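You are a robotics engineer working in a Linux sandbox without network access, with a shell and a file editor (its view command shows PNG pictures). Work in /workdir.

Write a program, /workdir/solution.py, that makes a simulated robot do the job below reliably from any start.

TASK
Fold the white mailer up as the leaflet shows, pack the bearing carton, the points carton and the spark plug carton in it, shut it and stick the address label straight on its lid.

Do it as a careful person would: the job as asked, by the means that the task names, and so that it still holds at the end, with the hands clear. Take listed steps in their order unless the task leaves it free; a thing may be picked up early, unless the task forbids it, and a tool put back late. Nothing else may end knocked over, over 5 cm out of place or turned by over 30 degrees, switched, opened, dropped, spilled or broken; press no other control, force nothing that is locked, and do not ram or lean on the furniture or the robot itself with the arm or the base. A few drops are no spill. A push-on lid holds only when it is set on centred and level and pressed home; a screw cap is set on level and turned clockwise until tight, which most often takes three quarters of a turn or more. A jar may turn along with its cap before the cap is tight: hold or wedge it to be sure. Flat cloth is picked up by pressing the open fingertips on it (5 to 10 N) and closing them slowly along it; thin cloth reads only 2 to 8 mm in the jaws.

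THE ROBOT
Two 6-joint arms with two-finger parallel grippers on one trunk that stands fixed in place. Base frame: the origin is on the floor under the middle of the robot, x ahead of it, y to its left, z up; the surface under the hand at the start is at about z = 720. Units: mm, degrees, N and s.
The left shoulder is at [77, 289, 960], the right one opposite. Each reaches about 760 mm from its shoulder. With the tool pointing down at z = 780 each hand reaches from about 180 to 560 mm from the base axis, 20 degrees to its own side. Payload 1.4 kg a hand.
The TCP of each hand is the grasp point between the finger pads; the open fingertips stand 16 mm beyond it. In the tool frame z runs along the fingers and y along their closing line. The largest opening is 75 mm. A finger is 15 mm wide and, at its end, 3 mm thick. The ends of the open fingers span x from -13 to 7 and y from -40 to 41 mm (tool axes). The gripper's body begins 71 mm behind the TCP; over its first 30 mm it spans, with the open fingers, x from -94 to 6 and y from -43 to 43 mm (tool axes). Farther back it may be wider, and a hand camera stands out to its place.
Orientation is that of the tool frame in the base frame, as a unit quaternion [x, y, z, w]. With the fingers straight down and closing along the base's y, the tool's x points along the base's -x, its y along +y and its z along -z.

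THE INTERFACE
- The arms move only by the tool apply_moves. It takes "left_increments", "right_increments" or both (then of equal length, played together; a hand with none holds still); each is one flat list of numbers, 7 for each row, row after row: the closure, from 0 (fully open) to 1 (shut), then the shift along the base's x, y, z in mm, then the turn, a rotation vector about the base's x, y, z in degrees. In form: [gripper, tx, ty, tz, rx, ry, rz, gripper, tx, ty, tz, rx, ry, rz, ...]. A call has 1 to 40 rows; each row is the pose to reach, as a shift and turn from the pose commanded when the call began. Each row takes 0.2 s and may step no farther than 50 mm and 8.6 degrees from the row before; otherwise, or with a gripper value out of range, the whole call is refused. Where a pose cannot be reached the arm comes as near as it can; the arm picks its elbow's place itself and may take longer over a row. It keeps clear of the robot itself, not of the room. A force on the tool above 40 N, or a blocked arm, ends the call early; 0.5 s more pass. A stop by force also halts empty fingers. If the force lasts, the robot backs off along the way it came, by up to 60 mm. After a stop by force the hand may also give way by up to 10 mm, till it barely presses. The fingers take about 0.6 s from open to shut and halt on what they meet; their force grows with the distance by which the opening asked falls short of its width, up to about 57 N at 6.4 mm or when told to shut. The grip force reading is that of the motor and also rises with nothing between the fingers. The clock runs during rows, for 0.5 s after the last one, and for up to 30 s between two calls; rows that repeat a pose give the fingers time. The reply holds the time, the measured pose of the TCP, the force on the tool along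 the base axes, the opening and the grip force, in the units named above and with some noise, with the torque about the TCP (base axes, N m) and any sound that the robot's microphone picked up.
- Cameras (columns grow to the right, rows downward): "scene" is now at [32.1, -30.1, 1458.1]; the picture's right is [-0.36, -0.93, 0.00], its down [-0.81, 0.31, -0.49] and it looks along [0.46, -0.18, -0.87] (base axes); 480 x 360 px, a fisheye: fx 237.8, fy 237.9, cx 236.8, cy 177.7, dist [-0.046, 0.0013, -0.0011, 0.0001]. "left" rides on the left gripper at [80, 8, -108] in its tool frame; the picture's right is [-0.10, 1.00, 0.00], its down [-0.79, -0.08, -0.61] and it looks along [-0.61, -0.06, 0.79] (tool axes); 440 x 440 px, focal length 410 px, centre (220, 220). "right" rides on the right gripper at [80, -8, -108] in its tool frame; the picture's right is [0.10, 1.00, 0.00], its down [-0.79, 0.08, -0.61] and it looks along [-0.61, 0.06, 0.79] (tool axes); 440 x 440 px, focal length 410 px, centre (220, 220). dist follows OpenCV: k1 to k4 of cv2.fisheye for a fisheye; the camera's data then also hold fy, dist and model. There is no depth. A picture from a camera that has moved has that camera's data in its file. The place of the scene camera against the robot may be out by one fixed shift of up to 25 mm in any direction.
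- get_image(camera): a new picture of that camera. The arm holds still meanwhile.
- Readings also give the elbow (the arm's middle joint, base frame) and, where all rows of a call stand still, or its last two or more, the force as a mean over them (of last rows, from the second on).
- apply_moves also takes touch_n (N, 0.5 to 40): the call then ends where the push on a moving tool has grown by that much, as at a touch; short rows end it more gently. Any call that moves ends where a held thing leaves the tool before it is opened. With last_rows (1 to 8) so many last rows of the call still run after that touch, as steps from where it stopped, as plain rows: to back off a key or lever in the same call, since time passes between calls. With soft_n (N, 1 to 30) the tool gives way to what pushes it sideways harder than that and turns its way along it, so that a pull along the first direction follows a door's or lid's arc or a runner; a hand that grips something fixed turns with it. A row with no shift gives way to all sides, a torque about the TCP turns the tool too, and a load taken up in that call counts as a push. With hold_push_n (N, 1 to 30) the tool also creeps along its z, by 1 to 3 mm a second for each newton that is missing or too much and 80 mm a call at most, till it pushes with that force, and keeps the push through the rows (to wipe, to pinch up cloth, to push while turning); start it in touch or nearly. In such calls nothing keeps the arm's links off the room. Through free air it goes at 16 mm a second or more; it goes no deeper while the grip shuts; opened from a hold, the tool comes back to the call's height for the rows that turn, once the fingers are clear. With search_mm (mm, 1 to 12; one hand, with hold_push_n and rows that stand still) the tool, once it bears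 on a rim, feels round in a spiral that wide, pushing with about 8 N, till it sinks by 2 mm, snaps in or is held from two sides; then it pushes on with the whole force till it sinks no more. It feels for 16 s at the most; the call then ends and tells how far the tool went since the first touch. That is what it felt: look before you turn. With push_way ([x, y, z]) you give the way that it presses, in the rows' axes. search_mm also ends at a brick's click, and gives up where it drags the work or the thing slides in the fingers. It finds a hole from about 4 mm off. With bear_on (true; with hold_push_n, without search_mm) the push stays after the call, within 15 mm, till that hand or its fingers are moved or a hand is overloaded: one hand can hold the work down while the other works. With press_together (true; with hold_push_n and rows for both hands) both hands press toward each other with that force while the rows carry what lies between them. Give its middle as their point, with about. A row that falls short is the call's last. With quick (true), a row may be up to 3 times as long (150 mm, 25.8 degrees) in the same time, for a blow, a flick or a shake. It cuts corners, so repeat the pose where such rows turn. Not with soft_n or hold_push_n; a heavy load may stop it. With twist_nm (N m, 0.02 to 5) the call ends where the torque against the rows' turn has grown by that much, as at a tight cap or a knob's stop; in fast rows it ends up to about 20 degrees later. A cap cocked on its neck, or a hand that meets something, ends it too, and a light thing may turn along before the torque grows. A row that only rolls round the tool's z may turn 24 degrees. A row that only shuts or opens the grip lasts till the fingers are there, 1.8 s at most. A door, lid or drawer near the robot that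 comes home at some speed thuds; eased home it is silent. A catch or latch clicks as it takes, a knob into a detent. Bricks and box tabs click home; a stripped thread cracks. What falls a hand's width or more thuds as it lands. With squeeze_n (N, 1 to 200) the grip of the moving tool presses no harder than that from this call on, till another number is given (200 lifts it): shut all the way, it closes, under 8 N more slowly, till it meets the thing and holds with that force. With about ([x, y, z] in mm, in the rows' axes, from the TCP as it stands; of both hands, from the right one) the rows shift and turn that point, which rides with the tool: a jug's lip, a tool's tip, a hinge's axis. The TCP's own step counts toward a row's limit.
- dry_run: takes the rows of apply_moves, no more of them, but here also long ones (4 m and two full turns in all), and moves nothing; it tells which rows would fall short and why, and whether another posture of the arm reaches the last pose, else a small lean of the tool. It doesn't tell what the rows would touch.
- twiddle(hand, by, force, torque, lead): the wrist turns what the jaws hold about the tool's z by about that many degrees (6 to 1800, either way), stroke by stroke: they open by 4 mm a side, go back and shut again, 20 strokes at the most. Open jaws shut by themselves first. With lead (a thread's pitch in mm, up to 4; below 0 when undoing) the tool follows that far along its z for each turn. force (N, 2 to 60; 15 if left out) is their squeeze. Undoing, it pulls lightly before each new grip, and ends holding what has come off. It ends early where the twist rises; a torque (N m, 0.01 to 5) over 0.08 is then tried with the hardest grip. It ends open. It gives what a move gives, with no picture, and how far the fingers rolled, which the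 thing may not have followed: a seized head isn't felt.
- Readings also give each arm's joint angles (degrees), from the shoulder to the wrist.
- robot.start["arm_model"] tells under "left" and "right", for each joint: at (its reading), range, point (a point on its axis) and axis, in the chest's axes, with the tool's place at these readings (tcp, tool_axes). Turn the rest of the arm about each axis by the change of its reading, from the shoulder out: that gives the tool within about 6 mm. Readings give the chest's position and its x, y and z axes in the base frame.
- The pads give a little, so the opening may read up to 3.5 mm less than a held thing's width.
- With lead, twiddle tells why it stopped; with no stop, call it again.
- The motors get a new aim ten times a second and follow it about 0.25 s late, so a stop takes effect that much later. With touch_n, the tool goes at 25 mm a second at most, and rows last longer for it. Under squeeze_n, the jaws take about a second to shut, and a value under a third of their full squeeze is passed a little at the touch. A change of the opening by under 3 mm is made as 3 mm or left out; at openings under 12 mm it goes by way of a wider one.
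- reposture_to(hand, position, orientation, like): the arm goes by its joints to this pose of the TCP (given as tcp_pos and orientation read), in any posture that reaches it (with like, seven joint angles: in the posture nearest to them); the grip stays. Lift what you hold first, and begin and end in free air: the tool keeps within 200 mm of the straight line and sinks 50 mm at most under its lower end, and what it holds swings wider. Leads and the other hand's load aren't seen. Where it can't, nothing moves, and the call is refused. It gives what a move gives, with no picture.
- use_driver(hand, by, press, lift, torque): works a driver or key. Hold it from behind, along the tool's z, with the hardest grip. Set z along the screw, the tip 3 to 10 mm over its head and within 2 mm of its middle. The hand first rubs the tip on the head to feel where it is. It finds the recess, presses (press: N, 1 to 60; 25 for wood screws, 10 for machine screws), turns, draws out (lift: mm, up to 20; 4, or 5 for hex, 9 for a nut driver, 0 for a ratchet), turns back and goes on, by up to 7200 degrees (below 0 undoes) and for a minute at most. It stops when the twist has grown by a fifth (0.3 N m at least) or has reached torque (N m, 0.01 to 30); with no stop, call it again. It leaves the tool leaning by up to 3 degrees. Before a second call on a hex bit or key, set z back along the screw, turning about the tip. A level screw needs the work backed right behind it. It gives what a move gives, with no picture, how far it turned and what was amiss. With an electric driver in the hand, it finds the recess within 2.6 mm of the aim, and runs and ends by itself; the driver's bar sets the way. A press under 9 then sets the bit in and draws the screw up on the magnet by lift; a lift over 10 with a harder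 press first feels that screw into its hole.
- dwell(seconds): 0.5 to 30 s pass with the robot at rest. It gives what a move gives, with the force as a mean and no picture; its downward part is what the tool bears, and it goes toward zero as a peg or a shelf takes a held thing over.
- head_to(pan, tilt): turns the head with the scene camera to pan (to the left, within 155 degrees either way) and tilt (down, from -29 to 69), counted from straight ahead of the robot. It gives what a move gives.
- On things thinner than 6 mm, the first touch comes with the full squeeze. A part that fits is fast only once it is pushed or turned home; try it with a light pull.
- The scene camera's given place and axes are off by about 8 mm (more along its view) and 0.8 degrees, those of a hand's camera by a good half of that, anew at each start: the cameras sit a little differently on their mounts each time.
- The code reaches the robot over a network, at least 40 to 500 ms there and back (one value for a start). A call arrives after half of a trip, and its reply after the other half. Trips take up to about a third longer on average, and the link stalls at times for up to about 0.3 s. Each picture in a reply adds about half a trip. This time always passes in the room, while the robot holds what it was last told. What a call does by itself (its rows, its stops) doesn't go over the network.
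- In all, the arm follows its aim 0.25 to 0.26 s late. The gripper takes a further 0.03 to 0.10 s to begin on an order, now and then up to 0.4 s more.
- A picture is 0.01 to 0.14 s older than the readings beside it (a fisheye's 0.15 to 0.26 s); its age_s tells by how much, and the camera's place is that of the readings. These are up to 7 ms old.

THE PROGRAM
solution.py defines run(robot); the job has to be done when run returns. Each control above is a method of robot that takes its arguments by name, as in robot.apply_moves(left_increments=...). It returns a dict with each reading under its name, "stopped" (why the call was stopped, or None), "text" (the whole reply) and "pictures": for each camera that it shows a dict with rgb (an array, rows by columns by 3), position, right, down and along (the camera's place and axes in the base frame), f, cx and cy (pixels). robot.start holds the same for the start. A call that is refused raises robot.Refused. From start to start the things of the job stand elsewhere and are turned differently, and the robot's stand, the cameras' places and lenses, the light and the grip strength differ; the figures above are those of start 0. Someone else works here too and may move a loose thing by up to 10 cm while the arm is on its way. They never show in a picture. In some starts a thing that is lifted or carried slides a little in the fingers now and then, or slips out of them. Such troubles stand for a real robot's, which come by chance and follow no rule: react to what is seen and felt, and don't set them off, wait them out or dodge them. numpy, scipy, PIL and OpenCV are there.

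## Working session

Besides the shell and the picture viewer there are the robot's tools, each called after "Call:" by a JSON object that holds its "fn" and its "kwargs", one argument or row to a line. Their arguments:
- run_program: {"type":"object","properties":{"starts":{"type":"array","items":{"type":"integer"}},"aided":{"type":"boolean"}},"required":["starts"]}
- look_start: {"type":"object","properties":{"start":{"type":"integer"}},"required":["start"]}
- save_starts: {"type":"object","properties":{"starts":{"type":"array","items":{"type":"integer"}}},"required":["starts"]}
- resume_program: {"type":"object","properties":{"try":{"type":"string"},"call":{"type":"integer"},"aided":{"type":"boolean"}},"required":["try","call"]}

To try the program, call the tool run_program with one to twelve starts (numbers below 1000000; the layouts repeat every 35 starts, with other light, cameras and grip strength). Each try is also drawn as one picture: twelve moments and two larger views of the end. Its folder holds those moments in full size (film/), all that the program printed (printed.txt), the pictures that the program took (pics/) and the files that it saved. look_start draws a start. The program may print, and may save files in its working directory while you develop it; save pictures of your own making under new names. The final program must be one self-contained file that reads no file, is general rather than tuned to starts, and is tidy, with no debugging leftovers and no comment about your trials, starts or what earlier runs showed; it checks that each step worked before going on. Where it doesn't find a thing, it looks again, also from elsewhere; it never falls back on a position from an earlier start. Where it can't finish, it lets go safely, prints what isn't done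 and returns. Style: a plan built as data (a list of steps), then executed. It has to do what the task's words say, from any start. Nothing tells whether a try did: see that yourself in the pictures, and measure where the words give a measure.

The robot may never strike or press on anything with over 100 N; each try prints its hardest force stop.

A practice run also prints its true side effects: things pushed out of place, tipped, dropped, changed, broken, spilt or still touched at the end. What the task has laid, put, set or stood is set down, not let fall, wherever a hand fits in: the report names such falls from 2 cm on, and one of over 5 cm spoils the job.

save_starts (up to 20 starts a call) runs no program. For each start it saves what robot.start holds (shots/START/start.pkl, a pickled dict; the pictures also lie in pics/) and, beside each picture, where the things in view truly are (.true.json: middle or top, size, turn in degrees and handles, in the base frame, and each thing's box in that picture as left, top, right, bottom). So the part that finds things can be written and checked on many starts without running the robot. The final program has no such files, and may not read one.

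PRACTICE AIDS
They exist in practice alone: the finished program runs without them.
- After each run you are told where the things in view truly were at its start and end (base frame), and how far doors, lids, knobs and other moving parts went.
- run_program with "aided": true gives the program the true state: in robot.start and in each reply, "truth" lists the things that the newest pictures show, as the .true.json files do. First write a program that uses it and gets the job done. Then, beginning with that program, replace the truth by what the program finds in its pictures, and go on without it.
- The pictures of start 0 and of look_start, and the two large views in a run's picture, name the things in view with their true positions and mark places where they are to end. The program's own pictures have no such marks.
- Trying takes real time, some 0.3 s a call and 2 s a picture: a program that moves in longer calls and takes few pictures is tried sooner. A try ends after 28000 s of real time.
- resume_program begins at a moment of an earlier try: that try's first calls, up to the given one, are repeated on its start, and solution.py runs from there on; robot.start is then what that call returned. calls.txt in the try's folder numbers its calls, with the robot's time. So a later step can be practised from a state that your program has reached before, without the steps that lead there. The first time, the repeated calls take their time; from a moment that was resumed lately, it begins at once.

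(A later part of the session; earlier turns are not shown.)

```bash
cd /workdir; cat src/h_label.py src/g_lid.py
```

```text
# ---------------------------------------------------------------- the label

PINCHED = 14.0                  # the length of the label's free end that is taken between the fingers
PEEL = ((3, 12, 4), (8, 25, 10), (16, 38, 15), (20, 52, 15), (15, 70, 15), (0, 90, 10))      # ahead, up, more dip
LABEL_PLACE = (17, -4)


def at_label(dip, slant, camera):
    """Jaws over and under a strip that runs along x and dips; they point along it, but for slant. With camera 1, the
    camera is on their right."""
    return ry(dip) @ tool((0, 0, 0), (cos(slant), sin(slant), 0), (0, -camera, 0))


def laying(job, hold, angle, height=0):
    """The pose at which the label's far end lies on the lid and the rest of it rises at an angle."""
    free, dip = LABEL[0] - PINCHED - 4, np.interp(hold[0], (15, 30), (28, 34))
    far_end = job.frame @ shift(LABEL_PLACE[0], LABEL_PLACE[1] + LABEL[0] / 2, LID) @ rz(90)
    return far_end @ shift(-free * cos(angle), 0, free * sin(angle) + height) @ at_label(dip, *hold)


def peel_label(job, arm):
    """Takes the label by its free end and peels it off the feeder. Gives the hold: the fingers' slant, the camera's side."""
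    def path(label, dip, slant, camera):
        pose = lambda x, y, z, more=0: label @ shift(PINCHED - LABEL[0] / 2 + x, y, z) @ at_label(dip + more, slant, camera)
        return ([pose(-back * cos(slant), -back * sin(slant), up) for back, up in ((42, 28), (22, 5), (0, 0))]
                + [pose(ahead, 0, up, more) for ahead, up, more in PEEL])

    def merit(dip, slant, camera):
        room = arm.room(*path(job.label, dip, slant, camera), *(laying(job, (slant, camera), *p) for p in ((5, 0), (38, 30))))
        return min(room, 6) - abs(dip - 30) / 4 - abs(slant - 5) / 20 + camera

    job.label = job.find(find_label, "label")
    dip, *hold = max(product((25, 30, 35), range(-20, 61, 5), (1, -1)), key=lambda choice: merit(*choice))
    job.swing_to(arm, Way(path(job.label, dip, *hold)[0], OPEN))
    job.rig.settle(arm)
    view = job.look(arm)
    light = np.minimum(view.light / 2.2, 1)
    seen, share = max((fit_place(view, light, label_faces, seek(
        view, [(light, label_faces)], shift(z=z) @ job.label, 14, (-4, 0, 4), 2.0), 6.0) for z in (-6, 0, 6)), key=lambda fit: fit[1])
    #@ print('   label',dip,hold,round(merit(dip,*hold),1),(seen-job.label)[:3,3],round(yaw_of(seen)-yaw_of(job.label),1),round(share,2))
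    if share < 0.6:
        raise Moved("the label isn't where it was")
    _, before, grasp, *peel = path(seen, dip, *hold)
    job.rig.move({arm: [Way(before, 30)]}, 60)
    job.rig.settle(arm)
    job.rig.move({arm: [grasp]}, 30)
    job.rig.settle(arm)
    #@ brief(job,'at label',arm,arm.name)
    job.rig.grip(arm, 0)
    job.rig.move({arm: peel}, 30)
    if is_white(job.look(arm), label_faces(seen)):
        raise Failed("the label is still on the feeder")
    return hold


def is_white(view, faces):
    """Whether much of what is seen in the place of some faces is white."""
    place, white = view.cover(faces) * view.free, (view.blue - view.red > 0.4) & (view.light > 1.3)
    #@ print('   white',round(float((place * white).sum()/max(place.sum(),1)),2),place.sum())
    return (place * white).sum() > 0.4 * place.sum()


def stick_label(job, arm):
    """Lays the label on the lid from its far end on; the other hand presses it down."""
    helper = job.other(arm)
    dab = lambda y, height=0: shift(LABEL_PLACE[0], LABEL_PLACE[1] + y, LID + height) @ heading(-20, 49, 180)
    hold = peel_label(job, arm)
    job.locate()
    job.swing_to(arm, laying(job, hold, 38, 55))
    job.confirm()
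    job.rig.move({arm: [laying(job, hold, 38, 55), laying(job, hold, 38, 12)]})
    job.rig.settle(arm, within=0.5)
    #@ brief(job,'above',arm,arm.name)
    for angle in (38, 30, 20, 10, 5):
        job.rig.move({arm: [laying(job, hold, angle)]}, 30)
        job.rig.settle(arm, tries=2)
    job.swing(helper, Way(shift(-135, 10, 25) @ dab(24), 0))
    job.move(helper, dab(24, 20), dab(24, 6))
    job.rig.settle(helper)
    job.move(helper, dab(24), Way(push=(0, 0, -7)), speed=30)
    job.rig.wait(1)
    #@ brief(job,'pressed',helper,helper.name)
    job.rig.grip(arm, 6)
    away = [shift(*rotate(job.frame, way)) @ laying(job, hold, 5) for way in ((0, -15, 5), (0, -35, 15), (110, -45, 60))]
    job.rig.move({arm: away[:2]}, 20)
    job.rig.move({arm: away[2:]})
    job.stand_off(arm)
    job.move(helper, SLACK, dab(24, 25))
    for y, width in product((36, 18, 0, -18, -36), (0, 40)):
        pose = lambda height: shift(LABEL_PLACE[0], LABEL_PLACE[1] + y, LID + height) @ heading(60, 80, 180)
        job.move(helper, Way(pose(14), width), pose(2), Way(push=-7 * UP), SLACK, pose(14), speed=60)
    job.move(helper, pose(60))
    job.stand_off(helper)


def label_is_on(job, arm):
    """Whether the label's print is seen on the lid, and lies straight."""
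    over = lambda dip: Way(shift(-20, -10 + 2 * (dip - 105), LID + 80) @ heading(90, dip, 180), OPEN)
    job.swing(arm, over(job.handiest(arm, (105, 95, 85, 75), lambda dip: [over(dip)])))
    view = job.look(arm)
    job.stand_off(arm)
    x, y = np.meshgrid(np.arange(-75, 75, 0.5), np.arange(-52, 52, 0.5))
    uv = view.project(apply(job.frame, np.stack([x, y, 0 * x + LID], -1)))
    light = sample(view.light, uv)
    ink = (light < 0.92 * blur(light, 5)) & grown(sample(view.free, uv) > 0.99, -12)
    if ink.sum() < 400:
        return False
    lines = lambda a: np.square(np.histogram(y[ink] * cos(a) - x[ink] * sin(a), np.arange(-90.25, 90))[0]).sum()
    skew = max(np.arange(-30, 30, 0.5), key=lines)
    #@ print('   ink',ink.sum(),skew,x[ink].mean(),y[ink].mean())
    return abs(skew) < 8


# ---------------------------------------------------------------- the lid

LID = 61.5                      # the height of the shut lid
TRAY = {**STANDING, **{side + part: angle for side in ("left ", "right ") for part, angle in (
    ("front ear", 90), ("back ear", 90), ("outer", 90), ("top", 80), ("inner", 100))}}


def hold_side(job, arm):
    """Holds the mailer by its side wall."""
    jaws = lambda height=0: shift(-99.5, -26, 44 + height) @ heading(90, 45, 180)
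    job.swing(arm, Way(jaws(70), 40))
    job.confirm()
    job.move(arm, jaws(70), jaws())
    job.rig.settle(arm)
    job.rig.grip(arm, 0, 26)
    job.move(arm, Way(push=(0, 0, -12)))
    job.confirm()

    def release():
        job.move(arm, SLACK)
        job.rig.grip(arm, 40)
        job.move(arm, jaws(70))
    return release


def at_flap(panel, lid, angle, point, slant, camera, tilt=0):
    """Jaws either side of a flap's plane, at a point of its crease's frame; they point at the crease, but for slant."""
    return crease(panel, {**TRAY, "lid": lid}) @ ry(-angle) @ shift(*point) @ ry(-tilt) @ tool(
        (0, 0, 0), (-cos(slant), sin(slant), 0), (camera * sin(slant), camera * cos(slant), 0))


def turn_flap(job, arm, panel, along, slant, moment, lids):
    """Turns the tuck or a wing in between the fingers, while the lid goes through the given angles."""
    def turned(a, share):
        lid = np.interp(a, (0, 105), lids)
        tip, hinge = at_flap(panel, lid, a, (26, along, 0), slant, 1), crease(panel, {**TRAY, "lid": lid})
        force = 0 * UP if "wing" in panel else rotate(rx(lid), BACK) * (moment + 4 * (lids[0] - lid)) / 120
        torque = -hinge[:3, 1] * moment - np.cross(tip[:3, 3] - apply(hinge, (0, along, 0)), force)
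        return Way(tip, 0, share * np.r_[force, torque])

    #@ nm=panel.replace('left',arm.name); K=('lid','tuck','Llidwing','Rlidwing','fW','bW'); base={**job.assume}; job.assume=base; TOUCH.add(nm)
    start = at_flap(panel, 0, lids[0], (26, along, 0), slant, 1)
    job.swing(arm, Way(start @ shift(z=-80), 50))
    job.move(arm, start)
    job.rig.settle(arm)
    job.move(arm, Way(turned(0, 0).tip, 20), speed=60)
    job.rig.grip(arm, 0)
    #@ brief(job,'pinched',arm,arm.name,*K); job.assume=lambda s:{**base,nm:105*s,'lid':np.interp(s,(0,1),lids)}
    job.follow(arm, *[turned(a, min(1, a / 30)) for a in steps(0, 105, 10)], most=3)
    job.rig.wait(8)
    #@ brief(job,'turned',arm,'scene',*K); job.assume=lambda s:{**base,nm:105-40*s,'lid':np.interp(105-40*s,(0,105),lids)}
    job.move(arm, *[turned(a, (a - 65) / 40) for a in steps(105, 65, 10)])
    #@ job.assume=job.assume(1)
    job.rig.grip(arm, 24)
    job.draw_back(arm, 70)
    #@ brief(job,'let go',arm,'',*K)


def flatten_wing(job, arm):
    """Squeezes a wing that has been turned in flat against the lid, so that it keeps more than a right angle."""
    def beside(x, width):
        """One finger is just behind the lid, with its tip so far out from the wing's crease."""
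        return at_flap("left wing", 0, 0, (x, -190, width / 2 - 5), 35, -1)

    def astride(x, width=44):
        return Way(beside(x, width), width, (np.interp(x, (-25, 0, 25, 35), (3.2, 4.5, 1.4, 0)), 0, 0))

    #@ nm=arm.name+' wing'; K=('lid','tuck','Llidwing','Rlidwing','LWtop','RWtop'); base={**job.assume}; job.assume=base; TOUCH.add(nm); lids=(0,0)
    job.swing(arm, Way(astride(50).tip @ shift(z=-35), 44))
    job.move(arm, astride(50))
    job.rig.settle(arm)
    #@ brief(job,'before',arm,arm.name,*K); job.assume=lambda s:{**base,nm:65+60*s*s,'lid':np.interp(s,(0,.67),lids)}
    job.follow(arm, *map(astride, steps(50, -25, 7)), most=6)
    #@ brief(job,'astride',arm,arm.name,*K); job.assume=None
    job.move(arm, astride(-25, 14), speed=30)
    job.rig.grip(arm, 0)
    job.move(arm, SLACK)
    job.rig.wait(10)
    #@ brief(job,'flat',arm,arm.name,*K)
    job.move(arm, Way(beside(-25, 72), 72), beside(40, 72), speed=50)
    #@ job.assume={**base,nm:103,'lid':lids[1]/2}; brief(job,'flap done',arm,'scene',*K)


def fold_wing(job, arm):
    #@ job.assume={**job.angles}; TOUCH.update([a+b for a in ('left ','right ') for b in ('outer','inner','top','front ear')])
    release = hold_side(job, job.other(arm))
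    if job.angles.get(arm.name + " wing", 0) < 45:
        turn_flap(job, arm, "left wing", -205, 33, 160, (0, 0))
        job.angles[arm.name + " wing"] = 65
    flatten_wing(job, arm)
    job.angles[arm.name + " wing"] = 103
    job.stand_off(arm)
    release()
    job.stand_off(job.other(arm))


def fold_tuck(job, arm):
    #@ job.assume={**job.angles}
    if job.angles.get("tuck", 0) > 40:
        return
    release = hold_side(job, job.other(arm))
    turn_flap(job, arm, "tuck", 65, -14, 280, (15, -28))
    job.angles["tuck"] = 58
    job.stand_off(arm)
    release()
    job.stand_off(job.other(arm))


def shut_lid(job, arm):
    """Brings the lid down with one finger on it, while the other keeps the tuck turned in. That pushes the mailer
    back, so the other hand backs it up."""
    helper = job.other(arm)

    def jaws(lid, point, tilt, slant, width, finger):
        T = at_flap("tuck", lid, 0, (point[0], -24, point[2]), slant, 1, tilt)
        return T @ shift(0, -finger * np.sign(T[:3, 1] @ rotate(rx(lid), -BACK)) * width / 2, 0)

    def push(lid, along, onto):
        return rotate(crease("tuck", {**TRAY, "lid": lid}), (-along, 0, onto))

    def tucking(tuck):
        lid, tilt, slant, width, along, onto = between(tuck, (
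            (58, -5, 12, -48, 58, 0, 0), (62, 5, 5, -46, 58, 1.5, 0.4), (70, 13, 0, -42, 58, 3, 0.2), (82, 15, -10, -38, 58, 4.3, 0),
            (95, 14, -18, -35, 54, 5.5, -0.3), (113, 14, -28, -35, 46, 6.6, -0.6)))
        return Way(jaws(lid, apply(ry(-tuck), (40, 0, -1.4)), tilt, slant, width, 1), width, push(lid, along, onto))

    def astride(lid, along=7.0):
        return Way(jaws(lid, (-30, 0, -1.4), -30, -35, 33, -1), 33, push(lid, along, np.interp(lid, (14, 30), (0, 2.2 - along / 7))),
                   loose=push(lid, 1, 0))

    def pressing(lid, width=66):
        return Way(jaws(lid, (-30, 0, -1.4), -10 - 0.7 * lid, -35, width, -1), width, -3.5 * UP)

    def backing(force=0.0, off=0.0):
        return Way(shift(-26 - off, 68 + off / 2, 46 + off) @ heading(-3, 45, 90), 0, -force * BACK, loose=BACK)

    #@ K=('lid','tuck','Llidwing','Rlidwing','fW','bW'); base={**TRAY,'tuck':58,'left wing':104,'right wing':104}; job.assume={**base,'lid':-5}; TOUCH.update(['lid','front','tuck'])
    if job.setbacks and job.angles["lid"] > 20:
        raise Failed("the lid has sprung back half way, and the tuck isn't in")
    job.swing(helper, backing(off=70))
    job.swing(arm, Way(shift(-50, 0, 25) @ tucking(58).tip, 58))
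    job.confirm()
    job.move(arm, shift(z=14) @ tucking(58).tip)
    job.rig.settle(arm)
    #@ brief(job,'before',arm,arm.name,*K)
    for tuck in (58, 60, 62, 66, *steps(66, 113, 6), 113):
        #@ job.assume={**base,'lid':np.interp(tuck,(58,62,70),(-5,5,14)),'tuck':tuck}
        job.follow(arm, tucking(tuck), most=3)
        #@ brief(job,'t%d'%tuck,arm,arm.name*int(tuck in(62,113)),*K,wait=0)
    job.move(helper, shift(0, 14) @ backing().tip, backing(0.8), speed=80)
    job.rig.grip(arm, 33)
    #@ brief(job,'backed',helper,helper.name,*K); brief(job,'   ',arm,'',wait=0)
    for lid in steps(14, 66, 7):
        #@ job.assume={**base,'lid':lid,'tuck':114}
        way = astride(lid)
        job.rig.follow(job.placed({arm: [way], helper: [backing(max(0.8, way.push[1] - 0.5))]}), most=3)
        #@ brief(job,'a%d'%lid,arm,arm.name*int(lid>65),*K,wait=0)
    job.rig.move(job.placed({arm: [Way(pressing(68, 33).tip, 33, push(68, 2, 3))], helper: [backing(1.0)]}), 60)
    job.move(helper, Way(shift(0, 14) @ backing().tip, push=(0, 0, 0)), backing(off=70))
    #@ brief(job,'turned',arm,arm.name,*K,wait=0)
    for lid in (70, 74, 78, 83, 88, 90):
        #@ job.assume={**base,'lid':lid,'tuck':np.interp(lid,(70,90),(104,90))}
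        job.follow(arm, pressing(lid), most=2, speed=50)
        #@ brief(job,'p%d'%lid,arm,arm.name*int(lid==78),*K,wait=0)
        if (arm.tip - arm.wanted)[2, 3] > 12:
            break
    job.move(arm, SLACK, shift(z=80) @ pressing(lid).tip, speed=40)
    job.angles.update(lid=85, tuck=95)
    job.stand_off(arm, helper)


def press_lid(job, arm):
    """Presses the lid, with the tuck in, right down and gives its creases time to set."""
    on_lid = lambda lid, height=0: shift(*apply(folded("lid", {**TRAY, "lid": lid}), (-24, 218, 0)) + height * UP) @ heading(0, 75, 180)
    start = min(job.angles["lid"] - 6, 84)
    job.swing(arm, Way(on_lid(start, 40), 0))
    job.confirm()
    job.move(arm, on_lid(start, 40), on_lid(start))
    job.rig.settle(arm, tries=2)
    job.follow(arm, *[Way(on_lid(lid), push=-4 * UP, loose=UP) for lid in steps(start, 90, 5)], most=2, speed=40)
    job.move(arm, Way(push=-10 * UP))
    job.rig.wait(8)
    #@ brief(job,'home',arm,'','lid','tuck')
    job.move(arm, SLACK, on_lid(90, 60), speed=50)
    job.angles.update(lid=90, tuck=90)
    job.stand_off(arm)


def lid_is_down(least, job, arm):
    """Looks at the lid from the side; tells whether it has come down to an angle."""
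    helper = job.other(arm)
    job.locate(guesses=[{**TRAY, "left wing": 103, "right wing": 103, "lid": lid, "tuck": tuck}
                        for lid, tuck in ((0, 58), (40, 65), (72, 102), (90, 90))])
    job.swing(helper, Way(shift(-150, 0, 120) @ heading(0, 82, 180), OPEN))
    job.angles["lid"] = job.fit(job.look(helper), job.frame, ["lid"])[1]["lid"]
    #@ brief(job,'lid seen at %.0f'%job.angles['lid'],helper,helper.name,'lid','tuck','LWtop','RWtop')
    job.stand_off(helper)
    return job.angles["lid"] > least
```

```bash
cd /workdir; sed -n 1,190p src/f_fold.py
```

```text
# ---------------------------------------------------------------- folding

OUT, BACK = np.array([-1.0, 0, 0]), np.array([0, 1.0, 0])


def prise(job, arm, panel, reach, along, leans, camera, angle):
    """Lifts a panel's edge off the table: one finger stands behind its crease, the other closes on its edge."""
    hinge, behind = crease(panel, {}), 9
    span = min(reach + behind + 10, OPEN + 4)

    def leaning(lean, a, span=None, height=0, out=0):
        chord = np.array([reach * cos(a) + behind, reach * sin(a) - CARD])
        return (hinge @ shift(out - behind, along, CARD / 2 + height + 5 * abs(sin(lean)))
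                @ ry(-np.degrees(np.arctan2(chord[1], chord[0])))
                @ tool(((span or np.linalg.norm(chord)) / 2, 0, 0), (0, sin(lean), -cos(lean)), (0, camera, 0)))

    lean = job.handiest(arm, leans, lambda lean: [leaning(lean, 0), leaning(lean, angle)])
    pose = partial(leaning, lean)
    press, squeeze = between(abs(lean), ((20, 22, 17), (38, 19, 15)))
    squeeze += 3 * job.setbacks

    def push(down, lift):
        standing = rotate(hinge, (0, (down - lift) * sin(lean / 3.5), -down))
        return np.r_[standing + lift * UP, np.cross(rotate(hinge, (-(reach + behind) / 2, 0, 0)), standing - lift * UP)]

    job.swing(arm, Way(pose(0, span, 80), span - 4))
    job.confirm()
    #@ job.look(arm)
    job.move(arm, pose(0, span, 8))
    job.rig.settle(arm)
    press = min(press, MOST_GIVE / np.linalg.norm(arm.softness() @ rotate(job.frame, unit(push(1, 0)[:3]) * (arm.side, 1, 1))))
    #@ print('   prise press',round(press,1),lean)
    job.move(arm, pose(0, span), Way(push=push(press / 1.8, -press / 4)), speed=25)
    job.move(arm, Way(pose(0, reach + behind + 3), reach + behind - 4), speed=25, squeeze_n=squeeze)
    job.rig.grip(arm, 0, squeeze)
    #@ brief(job,'caught',arm,'')
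    if arm.opening > 0.7 * reach:
        job.move(arm, *[Way(pose(a), push=push(press, 3)) for a in steps(0, angle, 6)], speed=25)
        job.rig.wait(8)
    lifted = arm.opening > 0.7 * reach
    #@ brief(job,'prised',arm,'','fW','Llidwing','LinW','LWtop','RinW','RWtop')
    job.move(arm, Way(push=push(8, 0)), speed=50)
    job.rig.grip(arm, span - 4)
    job.move(arm, SLACK, pose(angle * 0.75, span, 12, 3), pose(angle / 2, span, 28, 10), pose(angle / 3, span, 60, 14), speed=50)
    job.stand_off(arm)
    if not lifted:
        raise Failed("the edge slipped from the finger")
    job.angles[panel.replace("left", arm.name)] = 0.56 * (angle - 9)


def prise_side(job, arm):
    prise(job, arm, "left inner", 59.2, 0, (-20,), 1, 44)


def prise_front(job, arm):
    prise(job, arm, "front", 61, -45, (20,), -1, 33)


def prise_wing(job, arm):
    prise(job, arm, "left wing", 52.2, -188, range(-18, -39, -4), 1, 36)


def hold_down(job, arm, point, width, lean, force=19):
    """Holds the mailer down at a point of its floor with a hand whose fingers run down along lean."""
    along = np.r_[lean, -np.sqrt(1 - np.dot(lean, lean))]
    aside = -unit(np.r_[lean, 0])
    pose = lambda height, back=0: tool(np.r_[point, height] + back * aside, along, aside)
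    job.swing(arm, Way(pose(100, 20), width))
    job.confirm()
    job.move(arm, pose(55), pose(14, -6))
    job.rig.settle(arm)
    job.move(arm, pose(5), Way(push=force * np.r_[0.4 * along[:2], -1]), speed=40)
    job.confirm()
    return lambda: job.move(arm, SLACK, pose(20, 3), pose(70, 40), pose(120, 55), shift(x=-210) @ pose(130, 55))


def hold_floor(job, arm, x):
    """Holds a mailer whose front and back walls stand down by its floor, with shut fingers."""
    pose = lambda height=0: shift(x, 0, 3 + height) @ heading(60, 57, 150)
    job.swing(arm, Way(pose(10) @ shift(z=-130), 0))
    job.confirm()
    job.move(arm, pose(10) @ shift(z=-130), pose(10))
    job.rig.settle(arm)
    job.move(arm, pose(), Way(push=(1, 1, -17)), speed=40)
    job.confirm()
    return lambda: job.move(arm, SLACK, pose(10), pose(10) @ shift(z=-130))


def fold_front(job, arm, top=148):
    """Raises the front wall with a finger under its edge, and creases it by bending it well past upright."""
    hinge = crease("front", {})

    def spot(a):
        """Where the finger bears on the wall, in the crease's frame."""
        return apply(ry(-a), (np.interp(a, (70, 110), (50, 46)), -45, -1.4))

    def fork(a, out=0, height=0, width=None):
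        tilt, usual = between(a, ((15, 30, 24), (70, 14, 24), (80, 14, 28), (110, 14, 40)))
        along = unit((-sin(tilt), np.interp(a, (15, 35, 80, 105, 125), (0, -0.15, 0.05, 0.35, 0.7)), -cos(tilt)))
        point = apply(ry(-a), (61, -45, -1.4)) + 11 * along if a < 90 - tilt else spot(a)
        return Way(hinge @ by_finger(tool(point + [out, 0, height], along, (0, -1, 0)), (1, 0, 0), width or usual), width or usual)

    def pushing(a, force=None):
        normal = rotate(hinge @ ry(-a), UP)
        return Way(fork(a).tip, fork(a).width, (force or np.interp(a, (20, 140), (3.5, 6.5))) * normal, loose=bool(force) * normal)

    release = hold_down(job, job.other(arm), (-63, 55), OPEN, (sin(42), 0))
    first = np.clip(job.angles["front"], 11, 100)
    job.swing(arm, fork(first, 16, 60, 24 + first / 4))
    #@ job.look(arm)
    job.move(arm, fork(first, 16, 0, 24 + first / 4))
    job.rig.settle(arm)
    job.move(arm, fork(first, 12, -3), fork(first, 0, -3), pushing(first + 9), speed=30)
    #@ job.assume=lambda s:{'front':20+s*100}; TOUCH.add('front')
    job.follow(arm, *map(pushing, steps(first + 9, 120, 10)), most=8)
    a, force, arm.extra = 120, 5.0, np.zeros(3)
    for _ in range(14):
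        x, _, z = apply(inv(job.frame @ hinge) @ arm.tip @ inv(arm.wanted) @ job.frame @ hinge, spot(a))
        reached = np.degrees(np.arctan2(z, x))
        #@ brief(job,'front %.0f r%.0f %.1f N'%(reached,np.hypot(x,z),force),arm,'','fW','LfE'); job.assume={'front':reached}
        if reached > top:
            break
        a, force = reached + 5, min(force + np.clip((a - reached) / 4, 0, 1.2), 14)
        job.follow(arm, pushing(a, force), most=2, speed=50)
    job.rig.wait(10)
    #@ brief(job,'front',arm,'','fW'); job.assume=lambda s:{'front':top-s*(top-80)}
    job.move(arm, *[Way(fork(a).tip, fork(a).width, (0, 0, 0)) for a in steps(a, 92, 12)], speed=60)
    #@ job.assume={'front':85}
    job.move(arm, fork(88, width=12), fork(74, width=6), speed=40)
    #@ brief(job,'eased',arm,'','fW')
    job.move(arm, fork(82, 8, width=22), fork(82, 8, 70, 22))
    job.angles["front"] = 84
    release()
    job.stand_off(*job.arms)


def fold_back(job, arm, top=155):
    """The back wall has no free edge, so it is raised by the lid's left wing."""
    if job.angles.get("back", 0) > 68:
        return
    helper = job.other(arm)
    #@ job.assume={'front':93}; TOUCH.update(['left wing','lid']); K=('fW','bW','lid','Llidwing')

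    def angles(a):
        return {"back": a, "left wing": np.interp(a, (0, 45, 90, 125), (28, 22, 10, -12)),
                "lid": np.interp(a, (0, 15, 45, 60, 138, 165), (0, 11, 11, 7, 7, -30))}

    def jaws(a, point, dip, skew, width):
        """The jaws round the wing, with the lower finger's tip at a point of the lid's frame."""
        lid = folded("lid", angles(a))
        along = rotate(lid, (cos(skew) * cos(dip), sin(skew), -cos(skew) * sin(dip)))
        normal = rotate(lid, (sin(dip), 0, cos(dip)))
        return by_finger(tool(apply(lid, point), along, np.cross(along, normal)), -normal, width - 3)

    def fork(a):
        x, y, z, dip, skew, width = (np.interp(a, (4, 15, 35, 56), values) for values in (
            (-92, -90, -90, -90), (198, 196, 190, 184), (-6, -4, -3, -2), (38, 32, 24, 22), (20, 15, 0, -22), (28, 22, 16, 14)))
        return Way(jaws(a, (x, y, z), dip, skew, width), width, rotate(rx(a), 2.8 * UP))

    pinch = lambda a, dip=None: jaws(a, (-90, 184, -1), angles(a)["left wing"] if dip is None else dip, -22, 3)

    def raised(a):
        radial = rotate(rx(a + 4), BACK)
        return Way(pinch(a), 0, rotate(rx(a + 4), 3.2 * UP) - np.interp(a, (56, 75, 95), (0, 2, 11)) * radial, loose=radial)

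    def lowered(a, share=1.0, dip=None):
        return Way(pinch(a, dip), 0, share * np.array([0, -0.8, -np.interp(a, (100, 138), (11, 7))]), loose=UP)

    release = hold_down(job, helper, (5, 0), OPEN, (0, sin(38)))
    #@ job.assume={'front':93,'left wing':14}
    entry = [jaws(0, (x, y, z), dip, 20, 30) for x, y, z, dip in (
        (-156, 184, 2.5, 50), (-134, 186, 2.5, 48), (-122, 188, 2.5, 46), (-114, 190, 3, 42), (-106, 193, 4, 40),
        (-99, 196, 5, 38), (-94, 198, 6, 38))]
    job.swing(arm, Way(shift(z=60) @ entry[0], 30))
    #@ job.look(arm)
    job.move(arm, shift(z=3) @ entry[0])
    job.rig.settle(arm)
    job.move(arm, *entry[:2], speed=30)
    #@ brief(job,'under',arm,'',*K); job.assume=None
    job.follow(arm, *entry[2:], speed=40)
    #@ job.assume=lambda s:{'front':93,**angles(56*s)}
    job.follow(arm, *map(fork, [*steps(0, 16, 4), *steps(16, 56, 7)]), most=5)
    #@ job.assume={'front':93,**angles(56)}
    job.move(arm, Way(pinch(56), 8), speed=40)
    job.rig.grip(arm, 0, 30)
    arm.extra = np.zeros(3)
    #@ brief(job,'pinch',arm,'',*K); job.assume=lambda s:{'front':93,**angles(56+39*s)}
    job.follow(arm, *map(raised, steps(56, 95, 7)), most=2)
    #@ job.assume={'front':93,**angles(95)}
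    release()
```

```bash
cd /workdir; cat src/b_arm.py
```

```text
# ---------------------------------------------------------------- arms

JOINT_RANGE = np.array([[-148, 173], [-88, 118], [28, 175], [-88, 88], [2, 178], [-118, 118]], float)
FRICTION = np.array([0.28, 1.08, 0.68, 0.6, 0.62, 0.62])     # how far each joint trails its aim
STIFFNESS = np.array([80.0, 80.0, 80.0, 10.0, 10.0, 10.0])   # N m / rad
YIELD = 0.6                                                  # the share of the sag that a push causes too
OPEN = 75.0
TIP = shift(1, 0, 16)                                        # between the fingertips, from the TCP
FLANGE = shift(166.3, 0, -44) @ ry(90)
MOST_GIVE = 112.0                                            # an arm that gives way farther counts as blocked
MOST_LEAN = 25.0                                             # off a wanted pose that is out of reach
HAND = ((1, 2, 11, 6), (-2, 3, 0, 10), (-8, 6, -15, 16), (-14, 13, -38, 21), (-48, 13, -46, 20),     # x, y, z, radius
        (-14, 28, -71, 27), (-44, 28, -71, 27), (-75, 28, -71, 27), (-44, 0, -105, 33), (-44, 0, -135, 33), (-44, 0, -170, 36),
        (10, 0, -123, 11), (32, 0, -123, 11), (54, 0, -123, 11), (88, 8, -118, 21))

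# What an arm's readings are off by, and how far that may be: joint zeros, sag under the arm's own
# weight, the place and lean of its foot, and the seat of its camera.
ZERO, SAG, FOOT, MOUNT, GEAR = slice(0, 6), slice(6, 12), slice(12, 18), slice(18, 24), slice(24, 30)
ARM_MEAN = np.r_[np.zeros(6), 0, 0.07, 0.15, 1.0, 2.0, 0.5, np.zeros(4), -1.0, 0, np.zeros(12)]
ARM_SPREAD = np.r_[1.5, 1.5, 1.5, 3, 3, 3, 0.01, 0.05, 0.15, 0.5, 0.8, 0.5, 8, 5, 4, 0.5, 0.6, 0.01,
                   6, 4, 8, 0.6, 0.6, 0.6, 0.4, 0.2, 0.3, 0.3, 0.5, 0.1]


def chain(side, q):
    """The TCP's pose, and a point on each joint's axis and that axis, for the joint angles q."""
    links = ((shift(60, 300 * side, 960), 2, -side, q[0]), (shift(20), 1, 1, q[1]),
             (shift(z=264), 1, 1, q[2] - 90), (shift(245, 0, 60), 1, 1, q[3]),
             (shift(74), 2, side, q[4] - 90), (np.eye(4), 0, -side, q[5]))
    T, points, axes = np.eye(4), [], []
    for link, axis, sign, angle in links:
        T = T @ link @ turn(axis, sign * angle)
        points.append(T[:3, 3])
        axes.append(sign * T[:3, axis])
    return T @ FLANGE, np.array(points), np.array(axes)


def joints_for(side, T):
    """The joint angles for a TCP pose, and the room left to the nearest limit (below 0: out of reach)."""
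    wrist = apply(T, [-44, 0, -166.3]) - [60, 300 * side, 960]
    swing = np.degrees(np.arctan2(wrist[1], wrist[0]))
    z, wrist = rotate(rz(-swing), [T[:3, 2], wrist])
    q5 = 90 + side * np.degrees(np.arcsin(np.clip(z[1], -1, 1)))
    pitch = wrap(np.degrees(np.arctan2(-z[2], z[0])) - 90) + 90
    x, y = wrist[0] - 20 - 74 * cos(pitch), wrist[2] + 74 * sin(pitch)
    upper, fore, span = 264.0, np.hypot(245, 60), np.hypot(x, y)
    bend = np.arccos(np.clip((span ** 2 - upper ** 2 - fore ** 2) / (2 * upper * fore), -1, 1))
    q2 = np.degrees(np.arctan2(x, y) - np.arctan2(fore * np.sin(bend), upper + fore * np.cos(bend)))
    q3 = np.degrees(bend + np.arctan2(60, 245))
    roll = inv(rz(swing) @ ry(pitch) @ rz(side * (q5 - 90))) @ T @ ry(-90)
    q = np.array([-side * swing, q2, q3, pitch - q2 - q3 + 90, q5,
                  -side * np.degrees(np.arctan2(roll[2, 1], roll[1, 1]))])
    return q, min((q - JOINT_RANGE[:, 0]).min(), (JOINT_RANGE[:, 1] - q).min(), upper + fore - span)


def off_deck(side, q):
    """The room that the wrist, the camera and the open fingers have to the deck that stands out from the robot's trunk."""
    (x, _, z), *parts = apply(chain(side, q)[0], [(-44, 0, -166.3), (95, 0, -118), *product((-86, 0), (-58, 58), [-52])])
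    return np.array([max(x - 205, z - 975), *(max(x - 176, z - 920, 790 - z) for x, _, z in parts)]) / 2


def pose_of(position, *axes):
    T = shift(*position)
    u, _, v = np.linalg.svd(np.array(axes, float).T)
    T[:3, :3] = u @ v
    return T


class Arm:
    """One arm: its readings, what it was last told, and where its fingertips truly are."""

    def __init__(self, name, reply):
        self.name, self.side = name, 1 if name == "left" else -1
        self.errors = ARM_MEAN.copy()
        self.read(reply)
        picture = reply["pictures"][name]
        self.lens = inv(chain(self.side, self.q)[0]) @ pose_of(
            picture["position"], picture["right"], picture["down"], picture["along"])
        self.aim = self.q.copy()        # the joint angles last commanded
        self.lead = np.zeros(6)         # the part of the aim that overcomes the joints' friction
        self.goal = self.q.copy()       # the readings wanted
        self.push = np.zeros(6)         # the force and the torque (N mm) wanted at the fingertips
        self.extra = np.zeros(3)        # the part of that force that keeps them on their path
        self.width = min(self.opening, OPEN)
        self.adrift = False             # whether a row that fell short has left the aim unsure

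    def read(self, reply):
        if self.name + "_joint angles" in reply:
            self.q = np.delete(np.array(reply[self.name + "_joint angles"], float), 2)
            self.opening = reply[self.name + "_opening"]
            self.grip_force = reply[self.name + "_finger_force"]
            self.force = np.array(reply.get(self.name + "_mean force", reply[self.name + "_force"]), float)

    def bent(self, q, errors):
        """How far the links stand from the readings q."""
        T, points, axes = chain(self.side, q)
        weights = ((8.0, apply(T, [-35, 0, -120]), 6), (10.0, (points[2] + points[3]) / 2, 3), (5.0, points[3], 3))
        load = sum((np.arange(6) < reach) * (axes * np.cross(at - points, -newtons * UP)).sum(1)
                   for newtons, at, reach in weights) / 1000
        return errors[ZERO] + errors[SAG] * load + errors[GEAR] * (q - [30, 25, 90, 50, 90, 0]) / 60

    def foot(self, errors):
        shoulder = shift(60, 300 * self.side, 960)
        return shoulder @ nudge(errors[FOOT]) @ inv(shoulder)

    def tcp(self, q, errors):
        return self.foot(errors) @ chain(self.side, q + self.bent(q, errors))[0]

    def camera(self, q, errors):
        return self.tcp(q, errors) @ self.lens @ nudge(errors[MOUNT])

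    def tip_at(self, q):
        return self.tcp(q, self.errors) @ TIP

    @property
    def tip(self):
        torque = np.radians(self.aim - self.lead - self.q) * STIFFNESS
        return self.tip_at(self.q - YIELD * self.errors[SAG] * torque)

    @property
    def wanted(self):
        return self.tip_at(self.goal)

    def exact(self, tip):
        """The readings at which the fingertips truly have this pose, and the room left to the limits and the trunk."""
        true, room = joints_for(self.side, inv(self.foot(self.errors)) @ tip @ inv(TIP))
        q = true - self.bent(true - self.errors[ZERO], self.errors)
        q = true - self.bent(q, self.errors)
        return q, min(room, (q - JOINT_RANGE[:, 0]).min(), (JOINT_RANGE[:, 1] - q).min(), *off_deck(self.side, q))

    def room(self, *tips):
        return min(self.exact(tip)[1] for tip in tips)

    def solve(self, tip, push=np.zeros(6)):
        """The readings that bring the fingertips to this pose or, with the least lean, to its place."""
        q, room = self.exact(tip)
        give = self.give(q, push)
        low, high = JOINT_RANGE[:, 0] + 3 - np.minimum(give, 0), JOINT_RANGE[:, 1] - 3 - np.maximum(give, 0)
        on_deck = lambda q: np.minimum(off_deck(self.side, q + give) - 3, 0)
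        if room > 3 and (low < q).all() and (q < high).all() and not on_deck(q).any():
            return q

        def misses(q):
            T = self.tip_at(q)
            return np.r_[(T - tip)[:3, 3], 0.15 * rotvec(T @ inv(tip)), on_deck(q)]

        fit = least_squares(misses, np.clip(q, low + 0.1, high - 0.1), bounds=(low, high), ftol=1e-3, max_nfev=15)
        if np.linalg.norm(fit.fun) > 0.15 * MOST_LEAN:
            raise Failed("the %s hand can't reach %s" % (self.name, tip[:3, 3].round()))
        #@ LEANS.append((self.name,np.linalg.norm(fit.fun)/0.15))
        return fit.x

    def body(self, q, width):
        """Balls that cover the arm and its hand: their middles and radii."""
        T, points, axes = chain(self.side, q + self.bent(q, self.errors))
        hand = np.array([(x, y * s + width / 2 * s * (z > -60), z, r) for x, y, z, r in HAND for s in (-1, 1)])
        fore = points[3] - points[2]
        crook = points[2] + 0.057 * fore + 0.231 * np.cross(fore, axes[2])
        links = [np.linspace((*a, r), (*b, r), count) for a, b, r, count in (
            (points[1], points[2], 42, 8), (crook, points[3], 38, 9), (points[3], points[4], 38, 3),
            (points[4], points[4] + 66 * self.side * axes[4], 38, 3))]
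        balls = np.vstack([np.c_[apply(T, hand[:, :3]), hand[:, 3]], *links])
        return apply(self.foot(self.errors), balls[:, :3]), balls[:, 3]

    def give(self, q, push):
        """How far the joints' aim has to lie beyond q for the fingertips to push with this force and torque."""
        T, points, axes = chain(self.side, q)
        torque = (axes * (np.cross((T @ TIP)[:3, 3] - points, push[:3]) + push[3:])).sum(1) / 1000
        return np.degrees(torque / STIFFNESS) + YIELD * self.errors[SAG] * torque

    def stride(self, begin, end):
        return gap(chain(self.side, begin)[0], chain(self.side, end)[0])

    def increments(self, rows):
        """Rows of (joint aims, opening) as apply_moves takes them."""
        origin, flat = chain(self.side, self.aim)[0], []
        for aim, width in rows:
            T = chain(self.side, aim)[0]
            flat += [1 - width / OPEN, *(T[:3, 3] - origin[:3, 3]), *rotvec(T @ inv(origin))]
        return [float(v) for v in flat]

    def fall_short(self, before, report):
        """A row that is out of reach leaves the aim on the way to it from the row before. Gives the distance left."""
        missing = np.array(re.search(r"short by ([\d.]+) mm and ([\d.]+)", report).groups(), float)
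        share = missing @ (1, 3) / max(np.dot(self.stride(before, self.aim), (1, 3)), 1e-6)
        self.aim, self.adrift = self.aim + min(share, 1) * (before - self.aim), True
        return missing @ (1, 3)

    def softness(self):
        """How far the fingertips give way, in mm for each newton, as a 3 x 3 matrix."""
        return np.array([self.tip_at(self.goal + self.give(self.goal, push))[:3, 3] - self.wanted[:3, 3]
                         for push in np.eye(6)[:3]]).T


class Way:
    """A stretch of one hand's motion: where it ends, and its opening and push there.

    Along the direction loose, Rig.follow lets the push alone rule.
    """

    def __init__(self, tip=None, width=None, push=None, joints=None, loose=(0, 0, 0)):
        self.tip, self.width, self.joints, self.loose = tip, width, joints, np.array(loose, float)
        self.push = None if push is None else np.r_[push, np.zeros(6 - len(push))]

    def placed(self, frame, side):
        """This Way, given in frame, in the base frame; for side -1 its mirror image."""
        T = frame @ np.diag([side, 1, 1, 1])
        tip = None if self.tip is None else T @ self.tip @ np.diag([1, side, 1, 1])
        push = None if self.push is None else np.r_[rotate(T, self.push[:3]), side * rotate(T, self.push[3:])]
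        return Way(tip, self.width, push, self.joints, rotate(T, self.loose))


def as_way(step):
    return step if isinstance(step, Way) else Way(step)


SLACK = Way(push=(0, 0, 0))


class Rig:
    """The robot's two arms, moved so that the true fingertips follow given paths."""

    def __init__(self, robot):
        self.robot = robot
        self.left, self.right = Arm("left", robot.start), Arm("right", robot.start)
        self.arms = (self.left, self.right)
        self.heard, self.calls = "", 0
        self.jolts = []                 # the counts of calls at the last stops by force

    def call(self, control, **arguments):
        self.calls += 1
        reply = getattr(self.robot, control)(**arguments)
        for arm in self.arms:
            arm.read(reply)
        self.heard += str(reply.get("heard") or "")
        return reply

    def wait(self, seconds=0.5):
        self.resume(self.call("dwell", seconds=seconds)["stopped"])

    def send(self, aims, **options):
        """Plays rows of (joint aims, opening) for one or both arms."""
        arms, rows = list(aims), list(zip(*aims.values()))
        while rows:
            played = [(0, [(arm.aim, arm.width) for arm in arms])]          # each with the count of rows done by then
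            for number, row in enumerate(rows):
                last = played[-1][1]
                size = max(max(np.divide(arm.stride(a[0], b[0]), (45, 7.5))) for arm, a, b in zip(arms, last, row))
                played += [(number + (s == 1), [(a[0] + s * (b[0] - a[0]), b[1]) for a, b in zip(last, row)])
                           for s in np.linspace(0, 1, int(size) + 2)[1:]]
            played = played[:41]
            reply = self.call("apply_moves", **options, **{
                arm.name + "_increments": arm.increments([row[k] for _, row in played[1:]]) for k, arm in enumerate(arms)})
            short = {arm: reply[key] for arm in arms for key in reply if key.startswith(arm.name + " hand out of reach")}
            ended = re.search(r"row (\d+)", reply["stopped"] or "".join(short.values()))
            played = played[:1 + int(ended.group(1))] if ended else played
            for arm, end in zip(arms, played[-1][1]):
                arm.aim, arm.width = end
            self.resume(reply["stopped"])
            for arm, report in () if reply["stopped"] else short.items():
                if arm.fall_short(played[-2][1][arms.index(arm)][0], report) > (60 if arm.push.any() else 22):
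                    raise Failed("a pose is out of reach: " + report)
            rows = rows[max(played[-1][0], bool(short)):]

    def resume(self, stop):
        """A stop makes both arms slack. After a passing jolt, they take up their aims again, gently."""
        if stop:
            #@ print('   stop dev',*[(a.name[0],a.aim-a.q,np.round(gap(a.tip_at(a.aim),a.tip_at(a.q))),a.q.round()) for a in self.arms])
            aims = {arm: [(q, arm.width) for q in np.linspace(arm.q, arm.aim, 8)[1:]] for arm in self.arms}
            for arm in self.arms:
                arm.aim, arm.adrift = arm.q.copy(), False
            if "left the tool" not in stop:
                self.jolts = [call for call in self.jolts if call > self.calls - 8] + [self.calls]
                if "blocked" in stop or len(self.jolts) > 2:
                    raise Failed("a move was cut short: " + stop)
            self.send(aims)

    def anchor(self, arm):
        """Gives a free hand its pose outright, so that its aim is sure again."""
        T = chain(arm.side, arm.goal)[0]
        self.call("reposture_to", hand=arm.name, position=T[:3, 3].tolist(), like=np.insert(arm.goal, 2, 0).tolist(),
                  orientation=Rotation.from_matrix(T[:3, :3]).as_quat().tolist())
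        arm.aim, arm.lead, arm.adrift = arm.goal, np.zeros(6), False

    def grip(self, arm, width, squeeze=200):
        self.send({arm: [(arm.aim, width)]}, squeeze_n=squeeze)
        self.wait()

    def move(self, paths, speed=120.0, **options):
        """Moves one or both hands through lists of Ways, stretch by stretch in step."""
        paths = {arm: list(map(as_way, ways)) for arm, ways in paths.items()}
        aims = {arm: [] for arm in paths}
        state = {arm: (arm.goal, arm.width, arm.push, arm.lead) for arm in paths}
        for k in range(max(map(len, paths.values()))):
            ways = {arm: ways[k] if k < len(ways) else Way() for arm, ways in paths.items()}
            count = max(self.rows_for(arm, state[arm], way, speed) for arm, way in ways.items())
            for arm, way in ways.items():
                q0, width0, push0, lead = state[arm]
                width = width0 if way.width is None else way.width
                push = push0 if way.push is None else way.push
                q, begin = q0, arm.tip_at(q0)
                notches = max(1, abs(width - width0) // 3.2)            # the jaws make no smaller steps
                for s in np.arange(1, count + 1) / count:
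                    last, pushing = q, push0 + s * (push - push0)
                    if way.joints is not None:
                        q = q0 + s * (way.joints - q0)
                    else:
                        q = arm.solve(begin if way.tip is None else blend(begin, way.tip, s), pushing)
                    lead, give = np.clip(lead + 12 * (q - last), -FRICTION, FRICTION), arm.give(q, pushing)
                    #@ LOADS.append((arm.name,round(np.abs(give[3:]).max(),1),round(np.abs(give[:3]).max(),1)))
                    aims[arm].append((q + lead + give, width0 + np.floor(s * notches) / notches * (width - width0)))
                state[arm] = q, width, push, lead
        for arm in paths:
            arm.goal, _, arm.push, arm.lead = state[arm]
            arm.extra = arm.extra * arm.push.any()
        self.send(aims, **options)

    def follow(self, paths, most=6.0, speed=80.0, **options):
        """As move, but with up to so many newtons more, where the work holds the fingertips off their path."""
        for k in range(max(map(len, paths.values()))):
            step = {}
            for arm, ways in paths.items():
                way = as_way(ways[min(k, len(ways) - 1)])
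                firm = np.eye(3) - np.outer(way.loose, way.loose)
                extra = firm @ (arm.extra + 0.8 * np.linalg.solve(
                    firm @ arm.softness() @ firm + np.eye(3), (arm.wanted - arm.tip)[:3, 3]))
                arm.extra = extra * min(1.0, most / max(np.linalg.norm(extra), 1e-6))
                step[arm] = [Way(way.tip, way.width, np.r_[arm.extra, 0, 0, 0] + (0 if way.push is None else way.push))]
            self.move(step, speed, **options)

    @staticmethod
    def rows_for(arm, state, way, speed):
        q0, width, push, _ = state
        begin = arm.tip_at(q0)
        end = way.tip if way.tip is not None else begin if way.joints is None else arm.tip_at(way.joints)
        distance, angle = gap(begin, end)
        swing = np.abs(arm.exact(end)[0] - q0).max()
        rows = max(distance / (0.2 * speed), max(angle, swing) / min(0.05 * speed, 5.0))
        if way.joints is not None:
            rows = max(rows, np.abs(way.joints - q0)[:3].sum() / (0.025 * speed))
        if way.width is not None:
            rows = max(rows, abs(way.width - width) / (0.4 * speed))
        if way.push is not None:
            rows = max(rows, np.linalg.norm((way.push - push) / [2, 2, 2, 150, 150, 150]))
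        return max(1, int(np.ceil(rows)))

    def settle(self, *arms, within=0.8, tries=4):
        """Trims the aim of free hands till the readings are the wanted ones."""
        for _ in range(tries):
            self.wait()
            aims = {}
            for arm in arms:
                distance, angle = gap(arm.tip, arm.wanted)
                if distance > within or angle > within:
                    miss = arm.goal - arm.q
                    onward = np.sign(miss) == np.sign(arm.lead)
                    trimmed = np.where(onward, arm.lead + miss, np.sign(miss) * 0.85 * FRICTION)
                    arm.lead = np.where(np.abs(miss) > 0.12, np.clip(trimmed, -3, 3), arm.lead)
                    aims[arm] = [(arm.goal + arm.lead + arm.give(arm.goal, arm.push), arm.width)]
            if not aims:
                return
            self.send(aims)
```

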